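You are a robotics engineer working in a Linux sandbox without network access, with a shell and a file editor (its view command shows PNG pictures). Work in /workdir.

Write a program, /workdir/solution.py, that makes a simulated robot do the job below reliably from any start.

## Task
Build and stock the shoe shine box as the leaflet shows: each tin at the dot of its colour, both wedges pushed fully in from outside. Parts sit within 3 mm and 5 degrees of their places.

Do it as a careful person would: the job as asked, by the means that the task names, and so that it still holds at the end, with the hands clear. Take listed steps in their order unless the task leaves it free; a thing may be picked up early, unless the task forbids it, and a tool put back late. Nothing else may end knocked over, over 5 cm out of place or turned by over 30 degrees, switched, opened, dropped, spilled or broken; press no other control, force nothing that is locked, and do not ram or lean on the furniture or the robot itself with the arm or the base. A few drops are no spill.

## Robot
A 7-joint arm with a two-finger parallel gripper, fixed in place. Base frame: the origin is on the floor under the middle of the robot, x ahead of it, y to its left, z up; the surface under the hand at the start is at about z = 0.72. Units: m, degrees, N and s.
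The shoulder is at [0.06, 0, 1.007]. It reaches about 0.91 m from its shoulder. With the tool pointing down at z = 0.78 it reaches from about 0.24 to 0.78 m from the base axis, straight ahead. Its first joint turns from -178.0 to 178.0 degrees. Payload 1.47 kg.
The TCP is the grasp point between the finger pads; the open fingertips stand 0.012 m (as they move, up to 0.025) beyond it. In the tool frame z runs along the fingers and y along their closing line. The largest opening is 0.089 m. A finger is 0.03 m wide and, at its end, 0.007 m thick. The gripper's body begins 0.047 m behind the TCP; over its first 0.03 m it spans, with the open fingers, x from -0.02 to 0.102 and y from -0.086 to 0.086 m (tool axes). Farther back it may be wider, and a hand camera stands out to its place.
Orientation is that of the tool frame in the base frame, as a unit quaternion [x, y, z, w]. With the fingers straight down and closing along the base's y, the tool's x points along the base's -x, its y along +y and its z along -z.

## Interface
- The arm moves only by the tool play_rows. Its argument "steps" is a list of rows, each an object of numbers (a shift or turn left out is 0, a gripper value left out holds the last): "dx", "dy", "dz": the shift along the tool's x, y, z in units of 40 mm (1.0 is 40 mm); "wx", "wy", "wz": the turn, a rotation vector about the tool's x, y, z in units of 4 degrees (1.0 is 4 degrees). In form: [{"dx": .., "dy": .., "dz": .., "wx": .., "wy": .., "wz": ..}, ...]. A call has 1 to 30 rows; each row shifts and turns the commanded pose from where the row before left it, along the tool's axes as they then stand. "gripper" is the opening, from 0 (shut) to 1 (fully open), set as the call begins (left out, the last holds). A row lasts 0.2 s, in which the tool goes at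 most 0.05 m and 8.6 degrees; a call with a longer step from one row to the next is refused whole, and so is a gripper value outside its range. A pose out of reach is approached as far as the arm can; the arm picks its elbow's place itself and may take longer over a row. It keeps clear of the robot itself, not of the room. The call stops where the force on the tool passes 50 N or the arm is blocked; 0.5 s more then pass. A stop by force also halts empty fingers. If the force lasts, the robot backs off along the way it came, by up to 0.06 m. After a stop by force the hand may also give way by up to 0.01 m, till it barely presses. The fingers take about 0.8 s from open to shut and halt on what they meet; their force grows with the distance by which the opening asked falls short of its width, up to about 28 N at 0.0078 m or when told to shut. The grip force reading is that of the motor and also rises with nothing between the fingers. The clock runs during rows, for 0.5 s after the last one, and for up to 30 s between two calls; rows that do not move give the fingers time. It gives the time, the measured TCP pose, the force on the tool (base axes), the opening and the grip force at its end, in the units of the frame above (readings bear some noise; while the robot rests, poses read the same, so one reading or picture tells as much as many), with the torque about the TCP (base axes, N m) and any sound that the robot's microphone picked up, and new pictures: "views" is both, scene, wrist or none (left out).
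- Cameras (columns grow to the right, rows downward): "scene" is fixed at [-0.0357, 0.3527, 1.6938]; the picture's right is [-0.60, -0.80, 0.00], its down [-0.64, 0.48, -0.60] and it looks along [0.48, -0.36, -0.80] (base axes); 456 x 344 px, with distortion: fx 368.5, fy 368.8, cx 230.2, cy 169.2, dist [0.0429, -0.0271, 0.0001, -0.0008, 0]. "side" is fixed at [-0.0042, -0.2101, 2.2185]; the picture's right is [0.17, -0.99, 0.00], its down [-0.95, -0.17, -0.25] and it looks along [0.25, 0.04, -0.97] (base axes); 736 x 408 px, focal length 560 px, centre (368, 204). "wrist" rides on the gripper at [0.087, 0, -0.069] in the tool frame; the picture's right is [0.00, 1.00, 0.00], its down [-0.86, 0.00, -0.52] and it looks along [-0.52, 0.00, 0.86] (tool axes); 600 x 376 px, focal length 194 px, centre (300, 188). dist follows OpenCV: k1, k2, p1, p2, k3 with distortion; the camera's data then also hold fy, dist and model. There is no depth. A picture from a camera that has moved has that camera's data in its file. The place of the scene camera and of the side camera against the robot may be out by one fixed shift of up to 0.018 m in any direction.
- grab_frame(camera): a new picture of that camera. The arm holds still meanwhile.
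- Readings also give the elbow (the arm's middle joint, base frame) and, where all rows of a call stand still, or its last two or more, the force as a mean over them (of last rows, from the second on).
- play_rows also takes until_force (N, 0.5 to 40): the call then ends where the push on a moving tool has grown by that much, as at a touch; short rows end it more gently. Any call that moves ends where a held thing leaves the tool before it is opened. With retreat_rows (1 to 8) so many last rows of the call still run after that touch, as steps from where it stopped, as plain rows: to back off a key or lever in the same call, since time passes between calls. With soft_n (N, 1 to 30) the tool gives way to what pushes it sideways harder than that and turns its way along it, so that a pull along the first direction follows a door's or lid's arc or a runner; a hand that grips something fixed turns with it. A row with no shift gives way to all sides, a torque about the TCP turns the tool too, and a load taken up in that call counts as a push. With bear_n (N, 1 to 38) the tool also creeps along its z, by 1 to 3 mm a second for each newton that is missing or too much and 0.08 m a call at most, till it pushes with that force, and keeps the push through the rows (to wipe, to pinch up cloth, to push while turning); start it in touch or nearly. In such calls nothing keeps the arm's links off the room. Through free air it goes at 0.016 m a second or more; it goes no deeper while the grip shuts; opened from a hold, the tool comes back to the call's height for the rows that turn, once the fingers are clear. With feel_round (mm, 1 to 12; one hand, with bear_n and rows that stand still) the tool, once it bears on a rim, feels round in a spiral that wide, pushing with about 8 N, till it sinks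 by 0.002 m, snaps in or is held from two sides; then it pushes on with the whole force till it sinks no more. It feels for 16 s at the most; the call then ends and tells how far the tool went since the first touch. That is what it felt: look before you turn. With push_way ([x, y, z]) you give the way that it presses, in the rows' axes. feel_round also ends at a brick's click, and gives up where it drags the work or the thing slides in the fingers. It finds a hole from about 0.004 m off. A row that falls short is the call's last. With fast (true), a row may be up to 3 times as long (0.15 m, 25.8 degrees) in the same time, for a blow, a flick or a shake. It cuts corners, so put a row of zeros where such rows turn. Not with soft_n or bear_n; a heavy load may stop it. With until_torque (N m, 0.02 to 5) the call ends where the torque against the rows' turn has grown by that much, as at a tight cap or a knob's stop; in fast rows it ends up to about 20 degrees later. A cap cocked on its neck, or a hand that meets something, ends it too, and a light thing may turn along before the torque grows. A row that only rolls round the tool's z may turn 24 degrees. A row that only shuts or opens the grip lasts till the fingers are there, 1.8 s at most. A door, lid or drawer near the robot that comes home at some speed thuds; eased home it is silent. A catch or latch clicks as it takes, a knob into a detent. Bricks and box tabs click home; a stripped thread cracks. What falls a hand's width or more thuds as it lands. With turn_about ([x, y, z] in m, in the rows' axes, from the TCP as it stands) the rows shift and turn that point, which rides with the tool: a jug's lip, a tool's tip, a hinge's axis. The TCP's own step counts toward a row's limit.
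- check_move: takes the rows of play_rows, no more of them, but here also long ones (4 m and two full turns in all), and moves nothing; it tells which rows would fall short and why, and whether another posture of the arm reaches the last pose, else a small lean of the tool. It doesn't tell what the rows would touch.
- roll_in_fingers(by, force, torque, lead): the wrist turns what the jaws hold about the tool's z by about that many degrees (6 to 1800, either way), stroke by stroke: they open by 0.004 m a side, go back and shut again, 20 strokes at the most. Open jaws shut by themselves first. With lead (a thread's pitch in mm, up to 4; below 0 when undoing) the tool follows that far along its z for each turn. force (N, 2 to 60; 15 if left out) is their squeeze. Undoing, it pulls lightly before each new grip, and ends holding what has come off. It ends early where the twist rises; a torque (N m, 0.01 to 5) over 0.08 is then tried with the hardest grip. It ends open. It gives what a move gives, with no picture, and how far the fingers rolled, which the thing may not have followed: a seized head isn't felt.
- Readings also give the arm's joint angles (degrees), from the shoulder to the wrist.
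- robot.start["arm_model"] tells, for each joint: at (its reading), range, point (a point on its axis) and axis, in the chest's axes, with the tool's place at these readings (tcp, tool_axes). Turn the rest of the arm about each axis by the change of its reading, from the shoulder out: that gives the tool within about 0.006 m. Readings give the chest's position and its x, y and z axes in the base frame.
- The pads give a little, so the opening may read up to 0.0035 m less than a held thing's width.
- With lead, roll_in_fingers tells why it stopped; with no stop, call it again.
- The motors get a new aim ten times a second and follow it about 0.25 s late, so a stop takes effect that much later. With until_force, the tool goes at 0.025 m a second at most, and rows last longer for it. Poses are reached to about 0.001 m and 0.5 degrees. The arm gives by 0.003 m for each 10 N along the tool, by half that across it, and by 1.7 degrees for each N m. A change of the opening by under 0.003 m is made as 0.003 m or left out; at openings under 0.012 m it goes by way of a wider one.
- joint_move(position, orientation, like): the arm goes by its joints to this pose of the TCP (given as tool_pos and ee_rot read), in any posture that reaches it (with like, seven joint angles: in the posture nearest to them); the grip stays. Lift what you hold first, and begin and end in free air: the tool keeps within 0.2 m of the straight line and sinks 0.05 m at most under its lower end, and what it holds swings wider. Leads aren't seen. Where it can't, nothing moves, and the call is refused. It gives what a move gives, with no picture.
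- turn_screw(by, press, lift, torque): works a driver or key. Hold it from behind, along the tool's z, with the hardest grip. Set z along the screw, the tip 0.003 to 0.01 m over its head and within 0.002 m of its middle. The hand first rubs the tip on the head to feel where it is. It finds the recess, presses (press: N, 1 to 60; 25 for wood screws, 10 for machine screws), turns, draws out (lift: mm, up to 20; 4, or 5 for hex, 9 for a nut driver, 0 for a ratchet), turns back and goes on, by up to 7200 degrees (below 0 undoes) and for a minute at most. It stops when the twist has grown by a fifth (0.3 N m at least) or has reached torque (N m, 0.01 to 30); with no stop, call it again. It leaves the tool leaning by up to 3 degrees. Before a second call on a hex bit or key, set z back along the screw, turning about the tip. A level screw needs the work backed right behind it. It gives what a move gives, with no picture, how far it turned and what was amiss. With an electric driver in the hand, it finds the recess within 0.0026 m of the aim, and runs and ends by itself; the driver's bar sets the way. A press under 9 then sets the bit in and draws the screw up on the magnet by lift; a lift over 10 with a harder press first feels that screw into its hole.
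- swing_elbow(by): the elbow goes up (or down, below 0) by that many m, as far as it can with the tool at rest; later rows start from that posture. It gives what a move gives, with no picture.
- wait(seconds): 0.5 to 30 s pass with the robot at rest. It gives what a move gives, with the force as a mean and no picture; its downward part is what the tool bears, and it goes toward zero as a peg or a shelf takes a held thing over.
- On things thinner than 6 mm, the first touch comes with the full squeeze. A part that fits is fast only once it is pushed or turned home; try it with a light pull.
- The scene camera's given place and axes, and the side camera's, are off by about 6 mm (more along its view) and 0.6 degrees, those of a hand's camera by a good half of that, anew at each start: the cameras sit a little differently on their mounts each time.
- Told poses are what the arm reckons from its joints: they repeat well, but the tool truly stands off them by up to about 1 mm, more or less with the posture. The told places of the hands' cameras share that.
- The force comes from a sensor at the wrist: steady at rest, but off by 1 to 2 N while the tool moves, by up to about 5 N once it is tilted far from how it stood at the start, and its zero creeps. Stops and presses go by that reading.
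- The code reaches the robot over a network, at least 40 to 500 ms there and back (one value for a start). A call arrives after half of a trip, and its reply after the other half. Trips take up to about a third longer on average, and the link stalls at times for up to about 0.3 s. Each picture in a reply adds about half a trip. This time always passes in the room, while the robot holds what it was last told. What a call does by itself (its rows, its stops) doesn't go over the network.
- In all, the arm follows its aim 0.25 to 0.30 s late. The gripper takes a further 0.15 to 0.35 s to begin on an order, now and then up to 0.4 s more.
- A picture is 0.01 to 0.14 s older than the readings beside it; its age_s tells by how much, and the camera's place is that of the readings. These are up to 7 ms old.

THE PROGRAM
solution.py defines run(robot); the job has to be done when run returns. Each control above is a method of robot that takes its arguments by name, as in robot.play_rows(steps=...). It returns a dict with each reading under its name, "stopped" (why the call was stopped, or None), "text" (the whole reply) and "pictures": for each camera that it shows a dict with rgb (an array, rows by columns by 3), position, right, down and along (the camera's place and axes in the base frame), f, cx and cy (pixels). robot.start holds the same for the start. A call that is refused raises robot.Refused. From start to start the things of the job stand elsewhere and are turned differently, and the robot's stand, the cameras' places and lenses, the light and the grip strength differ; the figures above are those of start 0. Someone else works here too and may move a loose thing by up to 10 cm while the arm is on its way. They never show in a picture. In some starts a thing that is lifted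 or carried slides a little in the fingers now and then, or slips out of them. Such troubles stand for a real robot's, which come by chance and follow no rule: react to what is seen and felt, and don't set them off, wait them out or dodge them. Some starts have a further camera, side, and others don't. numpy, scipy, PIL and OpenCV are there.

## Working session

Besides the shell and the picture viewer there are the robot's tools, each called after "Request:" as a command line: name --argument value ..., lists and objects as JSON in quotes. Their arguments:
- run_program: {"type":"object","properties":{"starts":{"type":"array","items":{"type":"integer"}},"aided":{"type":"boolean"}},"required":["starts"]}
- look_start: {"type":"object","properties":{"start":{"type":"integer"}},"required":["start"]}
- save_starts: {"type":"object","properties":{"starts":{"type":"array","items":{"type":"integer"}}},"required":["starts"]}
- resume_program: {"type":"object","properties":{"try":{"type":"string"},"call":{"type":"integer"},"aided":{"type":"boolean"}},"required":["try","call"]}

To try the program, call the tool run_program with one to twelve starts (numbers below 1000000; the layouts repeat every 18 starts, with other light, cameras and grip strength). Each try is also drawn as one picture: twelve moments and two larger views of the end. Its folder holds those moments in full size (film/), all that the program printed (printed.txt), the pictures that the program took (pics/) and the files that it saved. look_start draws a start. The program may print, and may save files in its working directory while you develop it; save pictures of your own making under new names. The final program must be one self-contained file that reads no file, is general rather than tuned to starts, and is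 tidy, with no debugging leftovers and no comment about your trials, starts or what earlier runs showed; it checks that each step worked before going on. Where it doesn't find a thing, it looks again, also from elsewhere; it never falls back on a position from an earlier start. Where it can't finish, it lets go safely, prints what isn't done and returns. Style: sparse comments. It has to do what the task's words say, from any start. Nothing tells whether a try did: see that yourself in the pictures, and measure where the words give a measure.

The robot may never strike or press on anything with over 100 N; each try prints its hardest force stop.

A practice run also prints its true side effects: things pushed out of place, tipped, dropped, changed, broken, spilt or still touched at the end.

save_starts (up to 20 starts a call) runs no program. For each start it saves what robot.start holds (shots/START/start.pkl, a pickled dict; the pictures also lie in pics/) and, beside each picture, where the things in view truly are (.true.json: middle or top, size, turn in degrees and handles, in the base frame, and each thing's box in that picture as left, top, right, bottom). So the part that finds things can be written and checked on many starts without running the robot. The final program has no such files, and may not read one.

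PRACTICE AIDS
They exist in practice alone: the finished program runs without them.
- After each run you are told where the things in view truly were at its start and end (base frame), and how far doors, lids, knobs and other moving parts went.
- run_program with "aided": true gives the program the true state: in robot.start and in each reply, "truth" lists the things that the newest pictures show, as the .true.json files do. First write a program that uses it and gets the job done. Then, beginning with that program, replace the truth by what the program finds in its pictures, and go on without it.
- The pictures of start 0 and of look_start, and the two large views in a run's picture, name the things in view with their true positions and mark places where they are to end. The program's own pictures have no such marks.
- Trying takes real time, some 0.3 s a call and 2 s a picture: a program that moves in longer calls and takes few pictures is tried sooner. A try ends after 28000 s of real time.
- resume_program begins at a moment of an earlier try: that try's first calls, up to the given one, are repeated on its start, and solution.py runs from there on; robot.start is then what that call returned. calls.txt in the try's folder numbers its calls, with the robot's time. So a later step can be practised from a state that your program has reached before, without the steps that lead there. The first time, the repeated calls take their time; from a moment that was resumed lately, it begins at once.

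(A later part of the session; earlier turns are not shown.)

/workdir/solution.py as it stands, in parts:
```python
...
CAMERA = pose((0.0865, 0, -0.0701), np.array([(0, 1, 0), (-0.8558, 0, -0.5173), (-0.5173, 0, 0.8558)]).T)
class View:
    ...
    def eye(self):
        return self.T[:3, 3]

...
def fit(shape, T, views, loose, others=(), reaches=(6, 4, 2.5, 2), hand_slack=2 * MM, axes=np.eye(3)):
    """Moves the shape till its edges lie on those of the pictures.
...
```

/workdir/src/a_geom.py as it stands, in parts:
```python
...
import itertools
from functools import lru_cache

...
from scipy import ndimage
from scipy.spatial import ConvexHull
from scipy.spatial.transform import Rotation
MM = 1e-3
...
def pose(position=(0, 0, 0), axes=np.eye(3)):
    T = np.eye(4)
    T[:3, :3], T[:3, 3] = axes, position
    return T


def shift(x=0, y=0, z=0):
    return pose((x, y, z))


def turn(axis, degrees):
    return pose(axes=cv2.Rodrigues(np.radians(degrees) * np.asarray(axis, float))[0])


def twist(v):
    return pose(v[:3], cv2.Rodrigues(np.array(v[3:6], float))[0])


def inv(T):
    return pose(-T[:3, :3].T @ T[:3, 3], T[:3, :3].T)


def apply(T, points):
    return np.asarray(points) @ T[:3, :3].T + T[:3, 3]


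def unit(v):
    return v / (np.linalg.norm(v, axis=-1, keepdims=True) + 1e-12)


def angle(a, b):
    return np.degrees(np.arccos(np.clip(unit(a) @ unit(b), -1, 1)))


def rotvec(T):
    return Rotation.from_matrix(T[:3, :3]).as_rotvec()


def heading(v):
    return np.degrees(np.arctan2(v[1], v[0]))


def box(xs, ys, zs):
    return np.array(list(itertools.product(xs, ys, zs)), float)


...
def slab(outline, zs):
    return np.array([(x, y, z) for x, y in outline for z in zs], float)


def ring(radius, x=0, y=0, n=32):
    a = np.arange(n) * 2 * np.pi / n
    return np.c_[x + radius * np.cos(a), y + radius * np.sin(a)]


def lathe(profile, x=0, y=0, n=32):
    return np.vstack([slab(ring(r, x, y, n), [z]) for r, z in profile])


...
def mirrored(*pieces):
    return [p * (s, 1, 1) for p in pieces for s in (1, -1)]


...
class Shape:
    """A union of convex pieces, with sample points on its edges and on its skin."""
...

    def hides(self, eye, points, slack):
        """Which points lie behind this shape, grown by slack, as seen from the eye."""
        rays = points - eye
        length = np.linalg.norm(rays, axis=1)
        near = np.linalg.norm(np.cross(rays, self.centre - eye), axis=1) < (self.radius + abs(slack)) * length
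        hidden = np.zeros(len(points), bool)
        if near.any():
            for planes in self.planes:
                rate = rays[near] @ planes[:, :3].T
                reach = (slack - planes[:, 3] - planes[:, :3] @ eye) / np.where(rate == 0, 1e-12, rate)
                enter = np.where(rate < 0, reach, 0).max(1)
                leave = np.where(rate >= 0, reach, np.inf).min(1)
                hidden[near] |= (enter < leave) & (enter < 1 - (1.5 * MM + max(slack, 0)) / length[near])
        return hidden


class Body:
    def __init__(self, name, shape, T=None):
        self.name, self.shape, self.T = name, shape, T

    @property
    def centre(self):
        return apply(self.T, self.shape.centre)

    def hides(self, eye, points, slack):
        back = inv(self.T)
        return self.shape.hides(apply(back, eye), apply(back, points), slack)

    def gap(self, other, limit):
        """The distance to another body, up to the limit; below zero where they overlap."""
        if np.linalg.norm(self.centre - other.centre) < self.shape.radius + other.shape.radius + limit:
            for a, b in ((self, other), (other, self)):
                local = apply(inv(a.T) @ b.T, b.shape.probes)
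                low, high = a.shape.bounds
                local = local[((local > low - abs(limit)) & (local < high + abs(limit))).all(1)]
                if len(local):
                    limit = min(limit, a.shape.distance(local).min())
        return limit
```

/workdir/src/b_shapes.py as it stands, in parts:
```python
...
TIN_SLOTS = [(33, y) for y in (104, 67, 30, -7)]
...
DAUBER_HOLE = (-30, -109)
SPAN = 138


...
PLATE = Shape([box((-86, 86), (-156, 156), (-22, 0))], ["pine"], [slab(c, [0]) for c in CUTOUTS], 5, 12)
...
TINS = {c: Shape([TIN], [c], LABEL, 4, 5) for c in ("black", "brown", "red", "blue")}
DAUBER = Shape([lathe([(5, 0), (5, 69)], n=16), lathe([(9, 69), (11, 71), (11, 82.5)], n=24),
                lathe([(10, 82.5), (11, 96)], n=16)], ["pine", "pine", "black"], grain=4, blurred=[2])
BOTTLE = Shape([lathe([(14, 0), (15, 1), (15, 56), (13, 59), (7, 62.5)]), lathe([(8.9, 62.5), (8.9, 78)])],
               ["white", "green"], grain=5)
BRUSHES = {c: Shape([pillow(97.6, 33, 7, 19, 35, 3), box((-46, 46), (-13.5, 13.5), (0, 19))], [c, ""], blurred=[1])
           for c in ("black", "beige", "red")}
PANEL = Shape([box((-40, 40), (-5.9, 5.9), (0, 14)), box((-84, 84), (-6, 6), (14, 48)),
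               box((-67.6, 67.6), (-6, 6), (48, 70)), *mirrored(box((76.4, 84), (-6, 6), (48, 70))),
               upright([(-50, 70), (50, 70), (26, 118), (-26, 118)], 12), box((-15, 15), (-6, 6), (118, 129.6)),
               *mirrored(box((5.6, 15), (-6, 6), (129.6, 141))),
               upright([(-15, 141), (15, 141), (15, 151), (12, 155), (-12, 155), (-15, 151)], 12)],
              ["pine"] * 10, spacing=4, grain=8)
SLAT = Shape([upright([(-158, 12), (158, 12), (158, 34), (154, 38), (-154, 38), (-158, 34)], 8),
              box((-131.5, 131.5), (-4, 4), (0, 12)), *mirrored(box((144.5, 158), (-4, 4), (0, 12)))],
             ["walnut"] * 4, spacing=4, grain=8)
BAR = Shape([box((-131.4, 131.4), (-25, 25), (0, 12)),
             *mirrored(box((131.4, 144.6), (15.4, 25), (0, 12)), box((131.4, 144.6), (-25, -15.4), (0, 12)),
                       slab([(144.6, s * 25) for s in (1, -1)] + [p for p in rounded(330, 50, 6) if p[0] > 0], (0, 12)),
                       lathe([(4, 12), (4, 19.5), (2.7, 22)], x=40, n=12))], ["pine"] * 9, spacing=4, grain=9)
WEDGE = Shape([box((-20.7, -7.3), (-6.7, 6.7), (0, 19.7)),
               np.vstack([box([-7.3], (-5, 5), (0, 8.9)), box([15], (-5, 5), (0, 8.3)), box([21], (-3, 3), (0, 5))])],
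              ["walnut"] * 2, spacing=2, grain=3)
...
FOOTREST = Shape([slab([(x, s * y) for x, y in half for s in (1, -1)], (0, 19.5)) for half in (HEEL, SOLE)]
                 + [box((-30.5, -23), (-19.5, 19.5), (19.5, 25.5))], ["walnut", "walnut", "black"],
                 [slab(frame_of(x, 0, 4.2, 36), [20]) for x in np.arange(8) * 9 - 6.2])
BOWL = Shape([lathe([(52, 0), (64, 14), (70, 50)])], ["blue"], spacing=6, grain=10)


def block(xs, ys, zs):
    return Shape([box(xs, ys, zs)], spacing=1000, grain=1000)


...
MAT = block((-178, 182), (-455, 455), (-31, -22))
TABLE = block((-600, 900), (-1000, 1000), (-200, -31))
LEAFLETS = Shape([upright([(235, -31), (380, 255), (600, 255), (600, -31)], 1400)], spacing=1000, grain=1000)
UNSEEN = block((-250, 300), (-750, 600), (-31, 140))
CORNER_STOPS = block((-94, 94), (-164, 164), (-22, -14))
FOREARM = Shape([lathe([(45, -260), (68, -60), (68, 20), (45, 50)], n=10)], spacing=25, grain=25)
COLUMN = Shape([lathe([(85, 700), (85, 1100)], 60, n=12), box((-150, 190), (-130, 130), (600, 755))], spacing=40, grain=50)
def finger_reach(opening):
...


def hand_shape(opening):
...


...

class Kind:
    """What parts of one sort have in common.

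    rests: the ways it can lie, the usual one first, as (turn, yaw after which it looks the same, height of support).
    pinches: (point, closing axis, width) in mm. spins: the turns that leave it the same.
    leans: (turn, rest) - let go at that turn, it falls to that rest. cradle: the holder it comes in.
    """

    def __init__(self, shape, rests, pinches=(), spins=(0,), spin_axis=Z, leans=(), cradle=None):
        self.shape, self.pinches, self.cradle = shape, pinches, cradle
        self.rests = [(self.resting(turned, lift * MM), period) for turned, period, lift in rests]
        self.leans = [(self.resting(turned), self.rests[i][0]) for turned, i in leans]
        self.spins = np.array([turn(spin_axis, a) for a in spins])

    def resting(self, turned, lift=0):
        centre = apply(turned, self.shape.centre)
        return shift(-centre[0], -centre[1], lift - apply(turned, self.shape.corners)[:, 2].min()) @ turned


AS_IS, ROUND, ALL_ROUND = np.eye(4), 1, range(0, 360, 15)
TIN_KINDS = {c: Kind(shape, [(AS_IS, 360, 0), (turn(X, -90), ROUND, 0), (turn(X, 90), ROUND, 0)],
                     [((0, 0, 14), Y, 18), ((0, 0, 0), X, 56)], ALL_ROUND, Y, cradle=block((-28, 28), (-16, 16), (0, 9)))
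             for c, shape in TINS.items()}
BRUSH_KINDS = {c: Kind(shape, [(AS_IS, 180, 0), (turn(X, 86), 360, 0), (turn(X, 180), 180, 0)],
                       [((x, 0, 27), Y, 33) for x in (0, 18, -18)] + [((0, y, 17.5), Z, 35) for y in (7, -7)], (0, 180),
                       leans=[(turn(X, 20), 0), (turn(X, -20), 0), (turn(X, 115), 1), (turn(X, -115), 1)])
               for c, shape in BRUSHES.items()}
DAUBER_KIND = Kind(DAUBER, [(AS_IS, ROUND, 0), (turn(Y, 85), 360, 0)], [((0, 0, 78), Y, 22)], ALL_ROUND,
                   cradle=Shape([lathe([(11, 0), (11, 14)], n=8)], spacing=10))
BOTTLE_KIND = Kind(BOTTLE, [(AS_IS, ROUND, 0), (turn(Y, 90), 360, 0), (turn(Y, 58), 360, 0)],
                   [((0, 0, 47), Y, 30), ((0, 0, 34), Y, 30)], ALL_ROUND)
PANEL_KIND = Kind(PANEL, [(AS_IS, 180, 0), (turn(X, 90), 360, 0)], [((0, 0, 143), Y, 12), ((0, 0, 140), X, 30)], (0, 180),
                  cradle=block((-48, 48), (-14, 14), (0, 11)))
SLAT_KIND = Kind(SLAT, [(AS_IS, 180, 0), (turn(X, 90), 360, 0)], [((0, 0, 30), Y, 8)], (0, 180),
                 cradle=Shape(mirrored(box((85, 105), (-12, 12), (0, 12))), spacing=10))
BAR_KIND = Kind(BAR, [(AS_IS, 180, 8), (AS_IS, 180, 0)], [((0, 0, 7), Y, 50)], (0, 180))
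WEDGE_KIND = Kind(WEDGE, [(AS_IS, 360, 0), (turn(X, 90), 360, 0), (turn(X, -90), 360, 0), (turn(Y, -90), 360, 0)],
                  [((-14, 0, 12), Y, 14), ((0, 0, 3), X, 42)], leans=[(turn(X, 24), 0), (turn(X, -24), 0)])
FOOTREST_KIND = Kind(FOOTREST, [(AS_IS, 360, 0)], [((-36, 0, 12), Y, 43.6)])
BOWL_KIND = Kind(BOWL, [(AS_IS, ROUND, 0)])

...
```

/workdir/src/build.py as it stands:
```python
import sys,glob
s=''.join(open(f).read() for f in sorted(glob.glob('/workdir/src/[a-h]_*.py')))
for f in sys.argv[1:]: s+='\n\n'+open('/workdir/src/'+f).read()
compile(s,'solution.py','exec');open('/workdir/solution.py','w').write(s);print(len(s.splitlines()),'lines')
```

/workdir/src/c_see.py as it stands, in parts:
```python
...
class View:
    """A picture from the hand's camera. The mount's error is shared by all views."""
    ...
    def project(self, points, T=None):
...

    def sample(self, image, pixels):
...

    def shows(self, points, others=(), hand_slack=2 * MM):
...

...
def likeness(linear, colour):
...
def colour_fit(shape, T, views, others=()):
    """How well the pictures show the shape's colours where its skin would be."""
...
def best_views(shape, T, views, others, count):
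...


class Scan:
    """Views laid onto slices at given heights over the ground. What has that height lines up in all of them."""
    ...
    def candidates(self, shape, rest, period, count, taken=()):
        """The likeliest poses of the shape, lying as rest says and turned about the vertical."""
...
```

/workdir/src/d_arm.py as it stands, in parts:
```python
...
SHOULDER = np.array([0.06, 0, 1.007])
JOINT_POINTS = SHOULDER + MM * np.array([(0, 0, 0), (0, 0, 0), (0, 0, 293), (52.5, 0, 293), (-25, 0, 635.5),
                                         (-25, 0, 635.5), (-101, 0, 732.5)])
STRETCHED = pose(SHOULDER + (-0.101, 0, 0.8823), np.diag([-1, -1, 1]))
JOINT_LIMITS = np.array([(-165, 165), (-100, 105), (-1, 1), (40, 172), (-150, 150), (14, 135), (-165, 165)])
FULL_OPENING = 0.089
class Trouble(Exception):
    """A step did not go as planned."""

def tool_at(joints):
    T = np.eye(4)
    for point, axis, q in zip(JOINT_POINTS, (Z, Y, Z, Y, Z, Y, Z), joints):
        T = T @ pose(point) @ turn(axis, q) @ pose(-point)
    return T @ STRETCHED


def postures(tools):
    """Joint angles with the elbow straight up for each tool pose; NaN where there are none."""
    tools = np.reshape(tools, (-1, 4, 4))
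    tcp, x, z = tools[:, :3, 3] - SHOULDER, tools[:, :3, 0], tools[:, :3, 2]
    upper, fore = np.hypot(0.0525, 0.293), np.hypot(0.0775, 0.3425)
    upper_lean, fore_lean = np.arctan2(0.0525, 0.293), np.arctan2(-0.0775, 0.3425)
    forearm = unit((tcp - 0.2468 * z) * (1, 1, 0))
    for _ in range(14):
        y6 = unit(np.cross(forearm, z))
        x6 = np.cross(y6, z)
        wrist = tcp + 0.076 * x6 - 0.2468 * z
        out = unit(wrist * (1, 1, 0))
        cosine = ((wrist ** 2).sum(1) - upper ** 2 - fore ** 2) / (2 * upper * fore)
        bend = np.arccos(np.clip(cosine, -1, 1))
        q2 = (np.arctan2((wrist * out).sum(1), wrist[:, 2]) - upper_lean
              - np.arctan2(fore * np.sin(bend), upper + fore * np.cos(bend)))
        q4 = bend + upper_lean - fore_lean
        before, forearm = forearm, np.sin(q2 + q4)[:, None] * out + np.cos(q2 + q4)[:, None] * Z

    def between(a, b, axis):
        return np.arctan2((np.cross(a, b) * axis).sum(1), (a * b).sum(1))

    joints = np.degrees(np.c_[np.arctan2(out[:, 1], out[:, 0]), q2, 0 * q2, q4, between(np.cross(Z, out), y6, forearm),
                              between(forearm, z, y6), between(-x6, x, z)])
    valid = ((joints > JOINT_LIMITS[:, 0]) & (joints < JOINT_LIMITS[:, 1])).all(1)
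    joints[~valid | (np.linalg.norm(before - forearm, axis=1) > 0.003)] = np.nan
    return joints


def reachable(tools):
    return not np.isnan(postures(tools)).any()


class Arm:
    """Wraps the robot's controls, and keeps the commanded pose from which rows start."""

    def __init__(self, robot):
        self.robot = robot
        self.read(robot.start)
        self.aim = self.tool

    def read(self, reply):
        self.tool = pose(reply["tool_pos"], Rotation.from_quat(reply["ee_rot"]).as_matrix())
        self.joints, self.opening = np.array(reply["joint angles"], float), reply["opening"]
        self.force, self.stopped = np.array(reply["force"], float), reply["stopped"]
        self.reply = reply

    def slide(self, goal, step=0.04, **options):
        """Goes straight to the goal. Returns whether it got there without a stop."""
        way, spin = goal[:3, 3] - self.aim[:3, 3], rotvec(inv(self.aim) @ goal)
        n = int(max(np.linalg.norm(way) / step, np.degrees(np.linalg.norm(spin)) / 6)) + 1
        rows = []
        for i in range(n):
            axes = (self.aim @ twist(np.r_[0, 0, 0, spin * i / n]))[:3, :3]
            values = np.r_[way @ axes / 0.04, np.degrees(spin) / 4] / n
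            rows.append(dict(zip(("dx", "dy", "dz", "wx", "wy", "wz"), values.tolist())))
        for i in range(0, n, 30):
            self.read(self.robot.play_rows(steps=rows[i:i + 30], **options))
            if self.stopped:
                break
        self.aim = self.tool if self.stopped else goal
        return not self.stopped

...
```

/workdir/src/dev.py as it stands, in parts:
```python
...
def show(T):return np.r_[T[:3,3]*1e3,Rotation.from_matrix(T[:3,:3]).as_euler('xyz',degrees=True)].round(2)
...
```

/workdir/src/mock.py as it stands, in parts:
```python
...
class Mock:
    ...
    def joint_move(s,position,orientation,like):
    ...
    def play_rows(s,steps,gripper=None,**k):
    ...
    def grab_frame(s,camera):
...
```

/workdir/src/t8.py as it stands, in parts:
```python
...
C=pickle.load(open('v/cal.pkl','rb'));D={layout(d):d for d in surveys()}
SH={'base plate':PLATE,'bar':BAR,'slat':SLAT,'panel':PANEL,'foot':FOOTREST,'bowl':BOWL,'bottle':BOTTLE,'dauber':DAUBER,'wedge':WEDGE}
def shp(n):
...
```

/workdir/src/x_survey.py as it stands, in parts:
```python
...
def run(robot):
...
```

View /workdir/v/m.png

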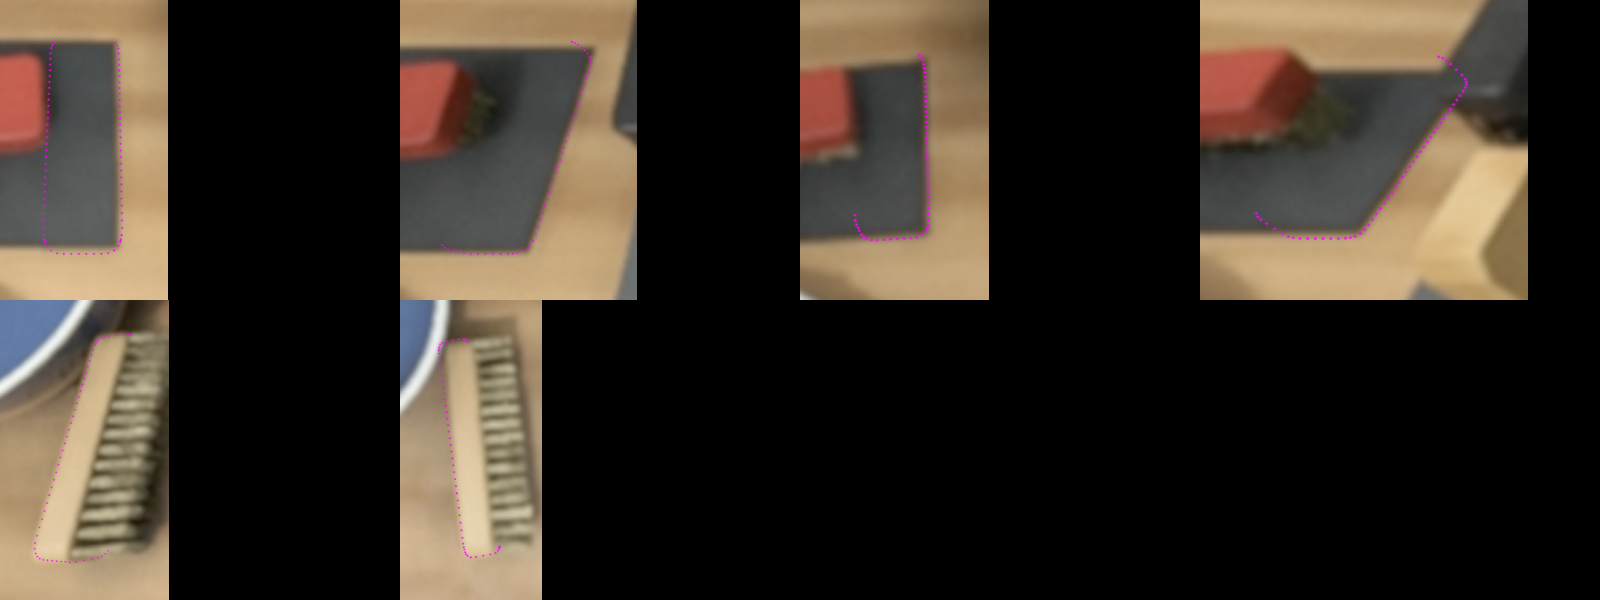

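```bash
cd /workdir; python - <<'E'
import re
p='src/a_geom.py';s=open(p).read()
s=s.replace("from functools import lru_cache","from functools import cached_property, lru_cache")
s=s.replace('''def heading(v):''','''def apart(A, B, point):
    """How far two poses differ: the distance at a point of theirs, and the angle."""
    return np.linalg.norm(apply(A, point) - apply(B, point)), np.degrees(np.linalg.norm(rotvec(inv(A) @ B)))


def heading(v):''')
s=s.replace('''    def hides(self, eye, points, slack):
        back = inv(self.T)''','''    @property
    def bottom(self):
        return apply(self.T, self.shape.corners)[:, 2].min()

    def hides(self, eye, points, slack):
        back = inv(self.T)''')
open(p,'w').write(s)

p='src/b_shapes.py';s=open(p).read()
s=s.replace('''BOWL = Shape([lathe([(52, 0), (64, 14), (70, 50)])], ["blue"], spacing=6, grain=10)''',
'''BOWL = Shape([lathe([(52, 0), (64, 14), (70, 50)])], ["blue"], spacing=6, grain=10)
BOWL.edge_colour[:] = ""''')
s=s.replace('''UNSEEN = block((-250, 300), (-750, 600), (-31, 140))
''','''UNSEEN = block((-250, 300), (-750, 600), (-31, 140))
STRAYS = block((-250, 300), (-750, 600), (-31, 55))
''')
i=s.index('class Kind:')
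s=s[:i]+'''class Kind:
    """What parts of one sort have in common.

    rests: the ways it can lie, as (turn, yaw after which it looks the same, height of its support, odds).
    steady: the rests in which it may be put down. pinches: (point, closing axis, width) in mm.
    spins: the turns that leave it the same. cradle: the holder that it comes in.
    """

    def __init__(self, shape, rests, steady=(), pinches=(), spins=(0,), spin_axis=Z, cradle=None):
        self.shape, self.steady, self.pinches, self.cradle = shape, steady, pinches, cradle
        self.rests = [(self.resting(turned, lift * MM), period, odds) for turned, period, lift, odds in rests]
        self.spins = np.array([turn(spin_axis, a) for a in spins])

    def resting(self, turned, lift):
        centre = apply(turned, self.shape.centre)
        return shift(-centre[0], -centre[1], lift - apply(turned, self.shape.corners)[:, 2].min()) @ turned

    @cached_property
    def grips(self):
        """Tool poses in the part's frame, with their widths and costs."""
        grips = []
        for rank, (point, axis, width) in enumerate(self.pinches):
            for y, swing, depth, aside in itertools.product((axis, -axis), range(0, 360, 15), (14, 9, 5, 1.5), (0, 6, -6, 12, -12)):
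                z = apply(turn(axis, swing), np.roll(axis, 1))
                x = np.cross(y, z)
                tip = (point + depth * z + aside * x) * MM
                cost = 0.3 * rank + ((14 - depth) / 9) ** 2 + (aside / 12) ** 2
                grips.append((pose(tip - finger_reach(width * MM) * z, np.c_[x, y, z]), width * MM, cost))
        return tuple(map(np.array, zip(*grips)))

    @lru_cache(None)
    def admits(self, grip):
        """Whether the hand can come up to that grip and touch the part with its pads alone."""
        tool, width, part = self.grips[0][grip], self.grips[1][grip], Body("part", self.shape, AS_IS)
        return all(Body("hand", hand_shape(width + wider), tool @ shift(z=-back)).gap(part, need) >= need
                   for wider, back, need in ((2 * MM, 0, 0.2 * MM), (PLAY, 0, 2 * MM), (PLAY, 0.015, 2 * MM), (PLAY, 0.03, 2 * MM)))


AS_IS, ROUND, ALL_ROUND = np.eye(4), 1, range(0, 360, 15)
PLAY = 0.009
TIN_KINDS = {c: Kind(shape, [(AS_IS, 360, 0, 1), (turn(X, -90), ROUND, 0, 0.9), (turn(X, 90), ROUND, 0, 0.9)], (1, 2),
                     [((0, 0, 14), Y, 18), ((0, 0, 0), X, 56)], ALL_ROUND, Y, block((-28, 28), (-16, 16), (-28, -19)))
             for c, shape in TINS.items()}
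BRUSH_KINDS = {c: Kind(shape, [(AS_IS, 180, 0, 1), (turn(X, 86), 360, 0, 0.9), (turn(Y, 90), 360, 0, 0.8),
                               (turn(X, 180), 180, 0, 0.6)], (0, 2, 1),
                       [((0, 0, 27), Y, 33), ((25, 0, 27), Y, 33), ((20, 0, 17.5), Z, 35)], (0, 180))
               for c, shape in BRUSHES.items()}
DAUBER_KIND = Kind(DAUBER, [(AS_IS, ROUND, 0, 1), (turn(Y, 85), 360, 0, 0.9)], (1,), [((0, 0, 78), Y, 22)], ALL_ROUND,
                   cradle=Shape([lathe([(11, 0), (11, 14)], n=8)], spacing=10))
BOTTLE_KIND = Kind(BOTTLE, [(AS_IS, ROUND, 0, 1), (turn(Y, 90), 360, 0, 1), (turn(Y, 58), 360, 0, 0.9)], (0, 1),
                   [((0, 0, 47), Y, 30), ((0, 0, 34), Y, 30)], ALL_ROUND)
PANEL_KIND = Kind(PANEL, [(AS_IS, 180, 0, 1), (turn(X, 90), 360, 0, 0.9)], (0, 1),
                  [((0, 0, 143), Y, 12), ((0, 0, 140), X, 30)], (0, 180), cradle=block((-48, 48), (-14, 14), (0, 11)))
SLAT_KIND = Kind(SLAT, [(AS_IS, 180, 0, 1), (turn(X, 90), 360, 0, 0.9)], (0,), [((0, 0, 30), Y, 8)], (0, 180),
                 cradle=Shape(mirrored(box((85, 105), (-12, 12), (0, 12))), spacing=10))
BAR_KIND = Kind(BAR, [(AS_IS, 180, 8, 1), (AS_IS, 180, 0, 1)], (1,), [((0, 0, 7), Y, 50)], (0, 180))
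WEDGE_KIND = Kind(WEDGE, [(AS_IS, 360, 0, 1), (turn(X, 90), 360, 0, 0.95), (turn(X, -90), 360, 0, 0.95),
                          (turn(Y, -90), 360, 0, 0.85)], (0, 3, 1, 2), [((-14, 0, 12), Y, 14), ((-14, 0, 9.85), Z, 20)])
FOOTREST_KIND = Kind(FOOTREST, [(AS_IS, 360, 0, 1)], (0,), [((-36, 0, 12), Y, 43.6)])
BOWL_KIND = Kind(BOWL, [(AS_IS, ROUND, 0, 1)])


class Part(Body):
    """T is None while its place is not known."""

    def __init__(self, name, kind):
        super().__init__(name, kind.shape)
        self.kind, self.seated, self.last_place = kind, False, None

    def lose(self):
        self.last_place, self.T = self.centre, None
'''
open(p,'w').write(s)

p='src/d_arm.py';s=open(p).read()
s=s.replace('''def postures(tools):''','''def forearm_at(tool, joints):
    T = tool @ inv(STRETCHED)
    for i, axis in ((6, Z), (5, Y)):
        T = T @ pose(JOINT_POINTS[i]) @ turn(axis, -joints[i]) @ pose(-JOINT_POINTS[i])
    return Body("forearm", FOREARM, T @ pose(JOINT_POINTS[5]))


def postures(tools):''')
s=s.replace('''def reachable(tools):
    return not np.isnan(postures(tools)).any()


''','')
i=s.index('    def slide(')
s=s[:i]+'''    def slide(self, goal, step=0.015, **options):
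        """Goes straight to the goal. Returns whether it got there without a stop."""
        start, way, spin = self.aim, goal[:3, 3] - self.aim[:3, 3], rotvec(inv(self.aim) @ goal)
        n = int(max(np.linalg.norm(way) / step, np.degrees(np.linalg.norm(spin)) / 4)) + 1
        rows = []
        for i in range(n):
            axes = (start @ twist(np.r_[0, 0, 0, spin * i / n]))[:3, :3]
            values = np.r_[way @ axes / 0.04, np.degrees(spin) / 4] / n
            rows.append(dict(zip(("dx", "dy", "dz", "wx", "wy", "wz"), values.tolist())))
        for i in range(0, n, 30):
            self.read(self.robot.play_rows(steps=rows[i:i + 30], **options))
            if self.stopped:
                break
        done = min(1, (self.tool - start)[:3, 3] @ way / (way @ way + 1e-9)) if self.stopped else 1
        self.aim = pose(done * way) @ start @ twist(np.r_[0, 0, 0, spin * max(0, done)])
        self.check()
        return not self.stopped

    def swing(self, joints):
        goal = tool_at(joints)
        try:
            self.read(self.robot.joint_move(position=goal[:3, 3].tolist(), like=joints.tolist(),
                                            orientation=Rotation.from_matrix(goal[:3, :3]).as_quat().tolist()))
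        except self.robot.Refused as refusal:
            raise Trouble(f"a move was refused: {refusal}")
        self.aim = self.tool if self.stopped else goal
        self.check()
        if self.stopped:
            raise Trouble(f"a move was {self.stopped}")

    def grip(self, opening):
        self.read(self.robot.play_rows(steps=[{}], gripper=float(np.clip(opening / FULL_OPENING, 0, 1))))

    def look(self):
        return View(self.robot.grab_frame(camera="wrist")["pictures"]["wrist"], self.opening)

    def check(self):
        if self.held and self.opening < self.width - 0.005:
            part, self.held = self.held, None
            part.T = self.tool @ self.hold
            part.lose()
            raise Trouble(f"the {part.name} slipped out of the fingers")
'''
s=s.replace('''        self.aim = self.tool

    def read''','''        self.aim = self.tool
        self.held, self.hold, self.width = None, None, None

    def read''')
s=s.replace('''"""Wraps the robot's controls, and keeps the commanded pose from which rows start."""''','''"""Wraps the robot's controls. aim is the commanded pose, hold the held part's pose in the tool's frame."""''')
s=s.replace("        self.reply = reply\n","        self.reply = reply  #D\n")
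open(p,'w').write(s)
E
cat > src/e_move.py <<'E'


DOWN = pose(axes=np.diag([1, -1, -1]))


def outward(point):
    return unit((point - SHOULDER) * (1, 1, 0))


class Mover(Arm):
    """Moves the hand, and what it holds, clear of the bodies that it knows. Sideways it moves only over the floor."""

    def __init__(self, robot):
        super().__init__(robot)
        self.fixtures, self.parts = [Body("column", COLUMN, np.eye(4))], []
        self.floor = Body("floor", block((-1000, 1000), (-1000, 1000), (0, 170)), shift(z=TABLE_HEIGHT))

    def standing(self, *apart_from):
        return [b for b in self.parts if b.T is not None and b is not self.held and b not in apart_from]

    def load(self, tool):
        return [Body("load", self.held.shape, tool @ self.hold)] if self.held else []

    def room(self, joints, limit):
        """The free distance around the hand, its load and the forearm, up to the limit."""
        tool = tool_at(joints)
        movers = [Body("hand", hand_shape(self.opening), tool), forearm_at(tool, joints)] + self.load(tool)
        for a, b in itertools.product(movers, self.standing() + self.fixtures + [self.floor]):
            limit = a.gap(b, limit)
        return limit

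    def aloft(self, tool, shapes):
        """The tool pose, raised till these shapes, given with their poses in its frame, are over the floor."""
        lowest = min(Body("", shape, tool @ T).bottom for shape, T in shapes)
        return shift(z=max(0.02, apply(self.floor.T, self.floor.shape.bounds[1])[2] + 0.015 - lowest)) @ tool

    def clear_way(self, stops, room=0.025):
        """Whether the way through these postures keeps its distance, as far as its two ends allow."""
        way = []
        for a, b in zip(stops, stops[1:]):
            way += list(np.linspace(a, b, int(np.radians(np.abs(b - a)) @ (0.6, 0.5, 0.3, 0.4, 0.2, 0.3, 0.15) / 0.025) + 2))
        ends = [(tool_at(q)[:3, 3], self.room(q, room)) for q in (way[0], way[-1])]
        for joints in way[len(way) // 2::4] + way:
            place = tool_at(joints)[:3, 3]
            need = min([room] + [free - 2 * MM + 0.1 * np.linalg.norm(place - end) for end, free in ends])
            if self.room(joints, need) < need:
                return False
        return True

    @staticmethod
    def raised(tool, height):
        inward = -outward(tool[:3, 3])
        steps = sorted(np.arange(-0.1, 0.3, 0.02), key=abs)
        joints = postures([pose(s * inward + max(0, height - tool[2, 3]) * Z) @ tool for s in steps])
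        return [q for q in joints if not np.isnan(q[0])][:1]

    def route(self, goal):
        end = postures(goal)[0]
        if np.isnan(end[0]):
            raise Trouble("the pose is out of reach")
        if self.clear_way([self.joints, end]):
            return [end]
        for rise in (0.03, 0.07, 0.12, 0.18, 0.25, 0.32):
            height = max(self.tool[2, 3], goal[2, 3]) + rise
            first, second = self.raised(self.tool, height), self.raised(goal, height)
            for by_way_of in (first, second, first + second):
                if self.clear_way([self.joints] + by_way_of + [end]):
                    return by_way_of + [end]
        raise Trouble("there is no free way")

    def travel(self, goal):
        for stop in self.route(goal):
            for joints in np.linspace(self.joints, stop, int(abs(stop[0] - self.joints[0]) / 55) + 2)[1:]:
                self.swing(joints)

    def creep(self, goal):
        if not self.slide(goal, until_force=6):
            raise Trouble("the hand met something on its way")

    def vantages(self, target, distance, yaw):
        """Tool poses that show the target, best first. At yaw, the camera's side of the hand is to point."""
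        out = outward(target)
        sight = CAMERA[:3, 3] + distance * unit(np.array([-0.25, 0, 1]))
        choices = itertools.product((0, 20, -20, 45, -45, 75, -75, 110, -110, 180), (0, 12, -12, 24, 36, 48), (0, 0.05, 0.1))
        choices = sorted(choices, key=lambda c: abs(c[0]) / 2 + abs(c[1]) + 400 * c[2])
        tools = np.array([pose(target) @ turn(np.cross(out, Z), lean) @ turn(Z, yaw + aside) @ DOWN @ pose(-sight - back * Z)
                          for aside, lean, back in choices])
        return (T for T, q in zip(tools, postures(tools)) if not np.isnan(q[0]) and self.room(q, 0.02) >= 0.02)

    def look_at(self, target, distance, yaws):
        """Views of the target from those of these sides that the hand can get to."""
        views = []
        for yaw in yaws:
            for tool in itertools.islice(self.vantages(target, distance, yaw), 1):
                self.travel(tool)
                views.append(self.look())
        return views
E
cat > src/f_scene.py <<'E'


# ---------------------------------------------------------------- finding things

class Bench(Mover):
    """Keeps track of what lies where. frame is at the middle of the plate's top, with its x away from the robot."""
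    REGION = (-0.24, 0.23), (-0.68, 0.52)
    SURE, LIKELY = 0.5, 0.38

    def __init__(self, robot):
        super().__init__(robot)
        self.plate, self.frame = Part("base plate", Kind(PLATE, [])), shift(z=TABLE_HEIGHT - TABLE.bounds[1, 2])
        self.plate.seated, self.cradles = True, []

    def ground(self, x, y):
        """The height of the plate, the mat or the table, against the plate's top."""
        low, high = MAT.bounds
        inside = np.minimum(np.minimum(x - low[0], high[0] - x), high[1] - np.abs(y))
        off_plate = (np.abs(x) > PLATE.bounds[1, 0]) | (np.abs(y) > PLATE.bounds[1, 1])
        return off_plate * (low[2] + (high[2] - low[2]) * np.clip(0.5 + inside / 0.03, 0, 1))

    def hiding(self, body):
        return self.standing(body) + self.cradles + (self.load(self.tool) if body is not self.held else [])

    def judge(self, body, T, views, loose, reaches=(6, 4, 2.5, 2), axes=None):
        """Fits the body near T. Returns how well the pictures then bear it out, and its pose."""
        others = self.hiding(body)
        views = best_views(body.shape, T, views, others, 4)
        T, quality = fit(body.shape, T, views, loose, others, reaches, self.frame[:3, :3] if axes is None else axes)
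        return quality * min(1, colour_fit(body.shape, T, views, others) / 0.33), T

    def search(self, part, scan, rests):
        taken = [b for b in self.standing(part) if b is not self.plate]
        found = [(score * odds, T, odds) for rest, period, odds in rests
                 for score, T in scan.candidates(part.shape, rest, period, 6, taken)]
        found = [(*self.judge(part, T, scan.views, (6, 6, 4, 5, 5, 6)), odds)
                 for _, T, odds in sorted(found, key=lambda c: -c[0])[:8]]
        for _, T, odds in sorted(found, key=lambda c: -c[0] * c[2])[:2]:
            back = pose(apply(T, part.shape.centre))
            found.append((*self.judge(part, back @ turn(Z, 180) @ inv(back) @ T, scan.views, (4, 4, 3, 4, 4, 4)), odds))
        for merit, T, odds in sorted(found, key=lambda c: -c[0] * c[2]):
            body = Body(part.name, part.shape, T)
            if all(body.gap(b, 0) > -4 * MM and np.linalg.norm(body.centre - b.centre) > 0.012 for b in self.standing(part)):
                return merit * odds, T
        return 0, None

    def find(self, part, scan, least):
        merit, T = self.search(part, scan, part.kind.rests[:1])
        if merit < self.SURE + 0.2 and part.kind.rests[1:]:
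            merit, T = max((merit, T), self.search(part, scan, part.kind.rests[1:]), key=lambda c: c[0])
        part.T = T if merit > least else None
        part.merit = merit  #D
        return part.T is not None

    def spot_plate(self, views):
        scan = Scan(views, self.frame, (0, 0.85), (-0.7, 0.7), lambda x, y: 0 * x)
        found = [self.judge(self.plate, T @ turn(Z, yaw), views, (15, 15, 10, 1, 1, 4), (8, 5, 3, 2))
                 for _, T in scan.candidates(PLATE, AS_IS, 360, 4) for yaw in (0, 180)]
        log('plate', [round(f[0], 2) for f in found])  #D
        return max(found + [(0, None)], key=lambda c: c[0])

    def find_plate(self):
        bearing, views = heading(outward(self.tool[:3, 3])), []
        for aside in (0, 35, -35, 70, -70):
            self.travel(pose(SHOULDER) @ turn(Z, bearing + aside) @ shift(0.42, 0, 0.08) @ turn(Y, -15) @ DOWN)
            views.append(self.look())
            merit, T = self.spot_plate(views)
            if merit > self.SURE:
                return self.settle(T, UNSEEN)
        raise Trouble("the base plate was not found")

    def settle(self, T, floor):
        """Takes T as the plate's pose, and puts the furniture around it."""
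        self.plate.T = T
        self.frame = pose(T[:3, 3]) @ turn(Z, heading(T[:3, 0] * np.sign(T[:3, 0] @ outward(T[:3, 3]))))
        self.floor = Body("floor", floor, self.frame)
        self.fixtures[1:] = [Body("furniture", shape, self.frame) for shape in (MAT, TABLE, LEAFLETS, CORNER_STOPS)]

    def calibrate(self):
        """Fits the plate and the camera's mount together, and fixes the plate's height by touching it."""
        views = self.look_at(self.plate.T[:3, 3], 0.26, heading(self.frame[:3, 0]) + np.array([-110, -40, 40, 110]))
        T, _ = fit(PLATE, self.plate.T, views, (10, 10, 5, 1, 1, 3), reaches=(12, 8, 5))
        top = apply(T, PLATE.skin[PLATE.normal[:, 2] > 0.9])
        View.pine = np.median(np.vstack([v.sample(v.linear, v.project(top[v.shows(top)])[None])[0] for v in views]), axis=0)
        T, _ = fit(PLATE, T, views, (5, 5, 5, 0.3, 0.3, 2, 4, 4, 4, 0.4, 0.4, 0.4), reaches=(6, 4, 2.5, 2, 2))
        spot = pose(apply(T, (0.07, 0.015, 0))) @ turn(Z, heading(outward(T[:3, 3]))) @ DOWN @ shift(z=-finger_reach(0))
        self.grip(0)
        self.travel(self.aloft(spot, [(hand_shape(0), AS_IS)]))
        above = self.aim
        self.slide(shift(z=0.03) @ spot)
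        touched = not self.slide(shift(z=-0.008) @ spot, 0.003, until_force=3)
        lower = spot[2, 3] - self.tool[2, 3]
        self.slide(above)
        self.grip(FULL_OPENING)
        if touched and abs(lower) < 0.006:
            T, _ = fit(PLATE, shift(z=-lower) @ T, views, (5, 5, 0.01, 0.1, 0.1, 2, 4, 4, 4, 0.4, 0.4, 0.4), reaches=(4, 2.5, 2, 2))
        log('calibrated', touched, lower * 1e3, show(T), show(View.mount))  #D
        self.settle(T, UNSEEN)
        return views

    def sweep(self):
        """Looks over the whole bench."""
        spots = [(0.11, 0.33), (-0.05, 0.33), (-0.05, 0.12), (0.11, 0.12), (0.11, -0.12), (-0.05, -0.12),
                 (-0.05, -0.32), (0.11, -0.32), (0.11, -0.5), (-0.05, -0.5)]
        return [view for x, y in spots for view in self.look_at(apply(self.frame, (x, y, -0.02)), 0.28, [heading(self.frame[:3, 0])])]

    def survey(self, parts):
        self.find_plate()
        views = self.calibrate()
        dots = self.read_dots(views)
        scan = Scan(views + self.sweep(), self.frame, *self.REGION, self.ground)
        self.parts = [self.plate] + parts
        for part in parts:
            if self.find(part, scan, self.LIKELY) and part.kind.cradle and angle(part.T[:3, 2], Z) < 10:
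                self.cradles.append(Body("cradle", part.kind.cradle, part.T))
        log('found', [(p.name, round(p.merit, 2)) for p in parts], dots)  #D
        if all(part.T is not None for part in parts if part.kind is PANEL_KIND):
            self.settle(self.plate.T, STRAYS)
        return dots

    def read_dots(self, views):
        """The colours of the dots beside the tin slots."""
        seen = []
        for _, y in TIN_SLOTS:
            dot = apply(self.plate.T, MM * slab(ring(2, DOT_X, y, 8), [0]))
            seen.append(np.median(np.vstack([v.sample(v.linear, v.project(dot)[None])[0][v.shows(dot)] for v in views]), axis=0))
        log('dots', np.array([[likeness(s, c) for c in TINS] for s in seen]))  #D
        return max(itertools.permutations(TINS), key=lambda order: sum(np.log(likeness(s, c) + 1e-6) for s, c in zip(seen, order)))

    def recheck(self, views, near, within):
        """Loses the loose parts around a place that these views no longer bear out."""
        for part in self.standing():
            skin = apply(part.T, part.shape.skin[::5])
            if not part.seated and np.linalg.norm(part.centre - near) < within:
                clear = [view for view in views if view.shows(skin, self.hiding(part)).mean() > 0.8]
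                if clear:
                    merit, T = self.judge(part, part.T, clear, (2, 2, 1, 1, 1, 2))
                    if merit < self.LIKELY / 2 or apart(T, part.T, part.shape.centre)[0] > 0.005:
                        log('recheck loses', part.name, merit)  #D
                        part.lose()

    def look_for(self, part):
        """Looks around the part's last place, then over the whole bench; other lost parts are sought too."""
        if self.opening < FULL_OPENING - 0.005:
            self.grip(FULL_OPENING)
        views, yaws = [], heading(self.frame[:3, 0]) + np.array([-70, 0, 70])
        if part.last_place is not None:
            x, y, _ = apply(inv(self.frame), part.last_place)
            near = apply(self.frame, (x, y, 0))
            views = self.look_at(near, 0.25, yaws)
            self.recheck(views, near, 0.2)
            self.find_lost(Scan(views, self.frame, (x - 0.2, x + 0.2), (y - 0.2, y + 0.2), self.ground), self.SURE)
        if part.T is None:
            self.find_lost(Scan(views + self.sweep(), self.frame, *self.REGION, self.ground), self.LIKELY)
        if part.T is None:
            raise Trouble(f"the {part.name} was not found")

    def find_lost(self, scan, least):
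        for part in self.parts:
            if part.T is None:
                self.find(part, scan, least)
                log('sought', part.name, part.merit, part.T is not None and show(inv(self.frame) @ part.T))  #D
E
python - <<'E'
p='/workdir/src/b_shapes.py';s=open(p).read()
s=s.replace("SPAN = 138\n","SPAN, DOT_X = 138, 1\nTABLE_HEIGHT = 0.72\n")
open(p,'w').write(s)
E
cat > src/g_grasp.py <<'E'


# ---------------------------------------------------------------- planning grips

class Site:
    """A pose in which a part lies or is to lie, and the grips with which the hand can take it or leave it there.

    The part comes in along way, over the length run.
    """
    BACK = 0.04

    def __init__(self, bench, part, T, way=-Z, run=0.0):
        self.bench, self.part, self.T, self.way, self.run, self.tried = bench, part, T, way, run, {}
        self.obstacles = bench.standing(part) + bench.cradles + bench.fixtures
        self.tools = T @ part.kind.spins[:, None] @ part.kind.grips[0]
        reach = finger_reach(part.kind.grips[1])
        across, level, down = np.moveaxis(np.abs(self.tools[..., 2, :3]), -1, 0)
        lowest = self.tools[..., 2, 3] - reach * down - 0.0155 * across - part.kind.grips[1] / 2 * level
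        fair = (self.tools[..., 2, 2] < -0.3) & (level < 0.6) & (lowest > Body("", part.shape, T).bottom - 0.008)
        joints = postures(self.tools[fair])
        strain = np.maximum(0, 1 - np.minimum(joints - JOINT_LIMITS[:, 0], JOINT_LIMITS[:, 1] - joints)[:, [1, 3, 5, 6]] / 20)
        cost = ((np.arccos(down[fair].clip(0, 1)) / 0.6) ** 2 + (level[fair] / 0.25) ** 2 + (strain ** 2).sum(1)
                + np.abs(joints[:, 6]) / 400 + np.abs(joints[:, 4]) / 200)
        self.costs = np.full(fair.shape, np.inf)
        self.costs[fair] = np.nan_to_num(cost, nan=np.inf)
        self.least = self.costs.min(0)

    def empty_way(self, tool, width):
        back = tool @ shift(z=-self.BACK)
        return [tool, back, self.bench.aloft(back, [(hand_shape(width + PLAY), AS_IS)])]

    def loaded_way(self, tool, width, hold):
        out = pose(-self.run * self.way) @ tool
        return [tool, out, self.bench.aloft(out, [(hand_shape(width), AS_IS), (self.part.shape, hold)])]

    def room(self, tool, width, hold, limit=0.005):
        """The free distance around the hand on its ways in and out, up to the limit; none if out of reach."""
        def narrowed(limit, *movers):
            for a, b in itertools.product(movers, self.obstacles):
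                limit = a.gap(b, limit) if limit > MM else 0
            return limit

        limit = narrowed(limit, *(Body("hand", hand_shape(width + wider), tool) for wider in (PLAY, 0)))
        if limit > MM:
            ways = self.empty_way(tool, width), self.loaded_way(tool, width, hold)
            tools = [tool] + [pose((b - a)[:3, 3] * k) @ a for way in ways for a, b in zip(way, way[1:]) for k in (0.5, 1)]
            joints = postures(tools)
            if np.isnan(joints).any() or np.ptp(joints, axis=0).max() > 60:
                return 0
            limit = min(limit, narrowed(0.015, forearm_at(tool, joints[0])) - 0.01)
            limit = narrowed(limit, *(Body("hand", hand_shape(width + PLAY), T) for T in tools[1:]))
        return limit

    def best(self, grip):
        """The least cost of that grip here, and the spin of the part that has it."""
        if grip not in self.tried:
            tools, widths, _ = self.part.kind.grips
            self.tried[grip] = np.inf, None
            for spin in np.argsort(self.costs[:, grip])[:10]:
                if self.costs[spin, grip] < self.tried[grip][0]:
                    self.bench.effort += 1
                    room = self.room(self.tools[spin, grip], widths[grip], inv(tools[grip]))
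                    cost = self.costs[spin, grip] + ((0.005 - room) / 0.003) ** 2
                    if room > 1.2 * MM and cost < self.tried[grip][0]:
                        self.tried[grip] = cost, self.part.kind.spins[spin]
        return self.tried[grip]


class Planner(Bench):
    """Finds a grip that takes a part to its seat, or to a free spot from which another grip does."""
    effort = 0

    def pair(self, start, goal, effort):
        """The best grip for both sites and its cost, as far as that many tries tell."""
        kind, best, last = start.part.kind, (np.inf, None), self.effort + effort
        bounds = start.least + goal.least + kind.grips[2]
        for grip in np.argsort(bounds).tolist():
            if bounds[grip] >= best[0] or self.effort > last:
                break
            if kind.admits(grip) and start.best(grip)[0] < np.inf:
                cost = start.best(grip)[0] + goal.best(grip)[0] + kind.grips[2][grip]
                best = min(best, (cost, grip), key=lambda c: c[0])
        return best

    def free_spots(self, part, count):
        low, high = MAT.bounds
        grid = box(np.arange(low[0], high[0], 0.01), np.arange(low[1], high[1], 0.01), [high[2]])
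        spots = apply(self.frame, grid)
        taken = np.vstack([apply(b.T, b.shape.probes) for b in self.standing(part) + self.cradles])
        free = np.minimum(KDTree(taken[:, :2]).query(spots[:, :2])[0], np.minimum(grid - low, high - grid)[:, :2].min(1) + 0.01)
        merit = np.minimum(free, 0.11) - 0.2 * np.abs(np.linalg.norm((spots - SHOULDER)[:, :2], axis=1) - 0.48)
        for _ in range(count):
            spot = spots[merit.argmax()]
            merit[np.linalg.norm(spots - spot, axis=1) < 0.09] = -1
            yield spot

    def stops(self, part, count=3):
        """Poses on free spots of the mat in which the part stays where it is put."""
        others = self.standing(part) + self.cradles
        for spot, (rest, period, _) in itertools.product(self.free_spots(part, count), [part.kind.rests[i] for i in part.kind.steady]):
            for yaw in range(0, period, 30):
                body = Body(part.name, part.shape, pose(spot) @ turn(Z, heading(outward(spot)) + yaw) @ rest)
                if all(body.gap(other, 0.012) >= 0.012 for other in others):
                    yield body.T

    def plan(self, part, seat):
        """The first move on the cheapest way to the seat, as (start, grip, goal)."""
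        start = Site(self, part, part.T)
        sites = [start, seat]
        direct = self.pair(start, seat, 600)
        if direct[0] > 8:
            sites += [Site(self, part, T) for T in self.stops(part)]
        costs = np.array([[(a.least + b.least + part.kind.grips[2]).min() + 2 for b in sites] for a in sites])
        costs[0, 1], grips = direct[0], {(0, 1): direct[1]}
        last = self.effort + 8000
        while self.effort < last:
            lengths, before = dijkstra(costs, indices=0, return_predecessors=True)
            if lengths[1] == np.inf:
                break
            way = [1]
            while way[0]:
                way.insert(0, before[way[0]])
            untried = [move for move in zip(way, way[1:]) if move not in grips]
            if not untried:
                log('plan', part.name, way, round(lengths[1], 2), 'effort', self.effort - last + 8000, len(sites))  #D
                return start, grips[0, way[1]], sites[way[1]]
            a, b = untried[0]
            cost, grips[a, b] = self.pair(sites[a], sites[b], 150)
            costs[a, b] = cost + 2
            costs = self.raise_bounds(costs, sites, grips, (a, b))
        raise Blocked(f"no grip gets the {part.name} to its place")

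    @staticmethod
    def raise_bounds(costs, sites, grips, changed):
        for i in changed:
            for j, other in enumerate(sites):
                bound = (sites[i].least + other.least + other.part.kind.grips[2]).min() + 2
                for move in {(i, j), (j, i)} - set(grips):
                    costs[move] = bound
        return costs
E
python - <<'E'
p='/workdir/src/g_grasp.py';s=open(p).read()
s=s.replace('''                        self.tried[grip] = cost, self.part.kind.spins[spin]
''','''                        self.tried[grip] = cost, self.part.kind.spins[spin]
            self.least[grip] = self.tried[grip][0]
''')
s=s.replace('''            if kind.admits(grip) and start.best(grip)[0] < np.inf:
''','''            if not kind.admits(grip):
                start.least[grip] = goal.least[grip] = np.inf
            elif start.best(grip)[0] < np.inf:
''')
open(p,'w').write(s)
p='/workdir/src/a_geom.py';s=open(p).read()
s=s.replace("from scipy.spatial import ConvexHull","from scipy.sparse.csgraph import dijkstra\nfrom scipy.spatial import ConvexHull, KDTree")
open(p,'w').write(s)
p='/workdir/src/d_arm.py';s=open(p).read()
s=s.replace('''def tool_at(''','''class Blocked(Trouble):
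    """A step can't be done while things stand as they do."""


def tool_at(''')
open(p,'w').write(s)
E
```

```text
(no output)
```

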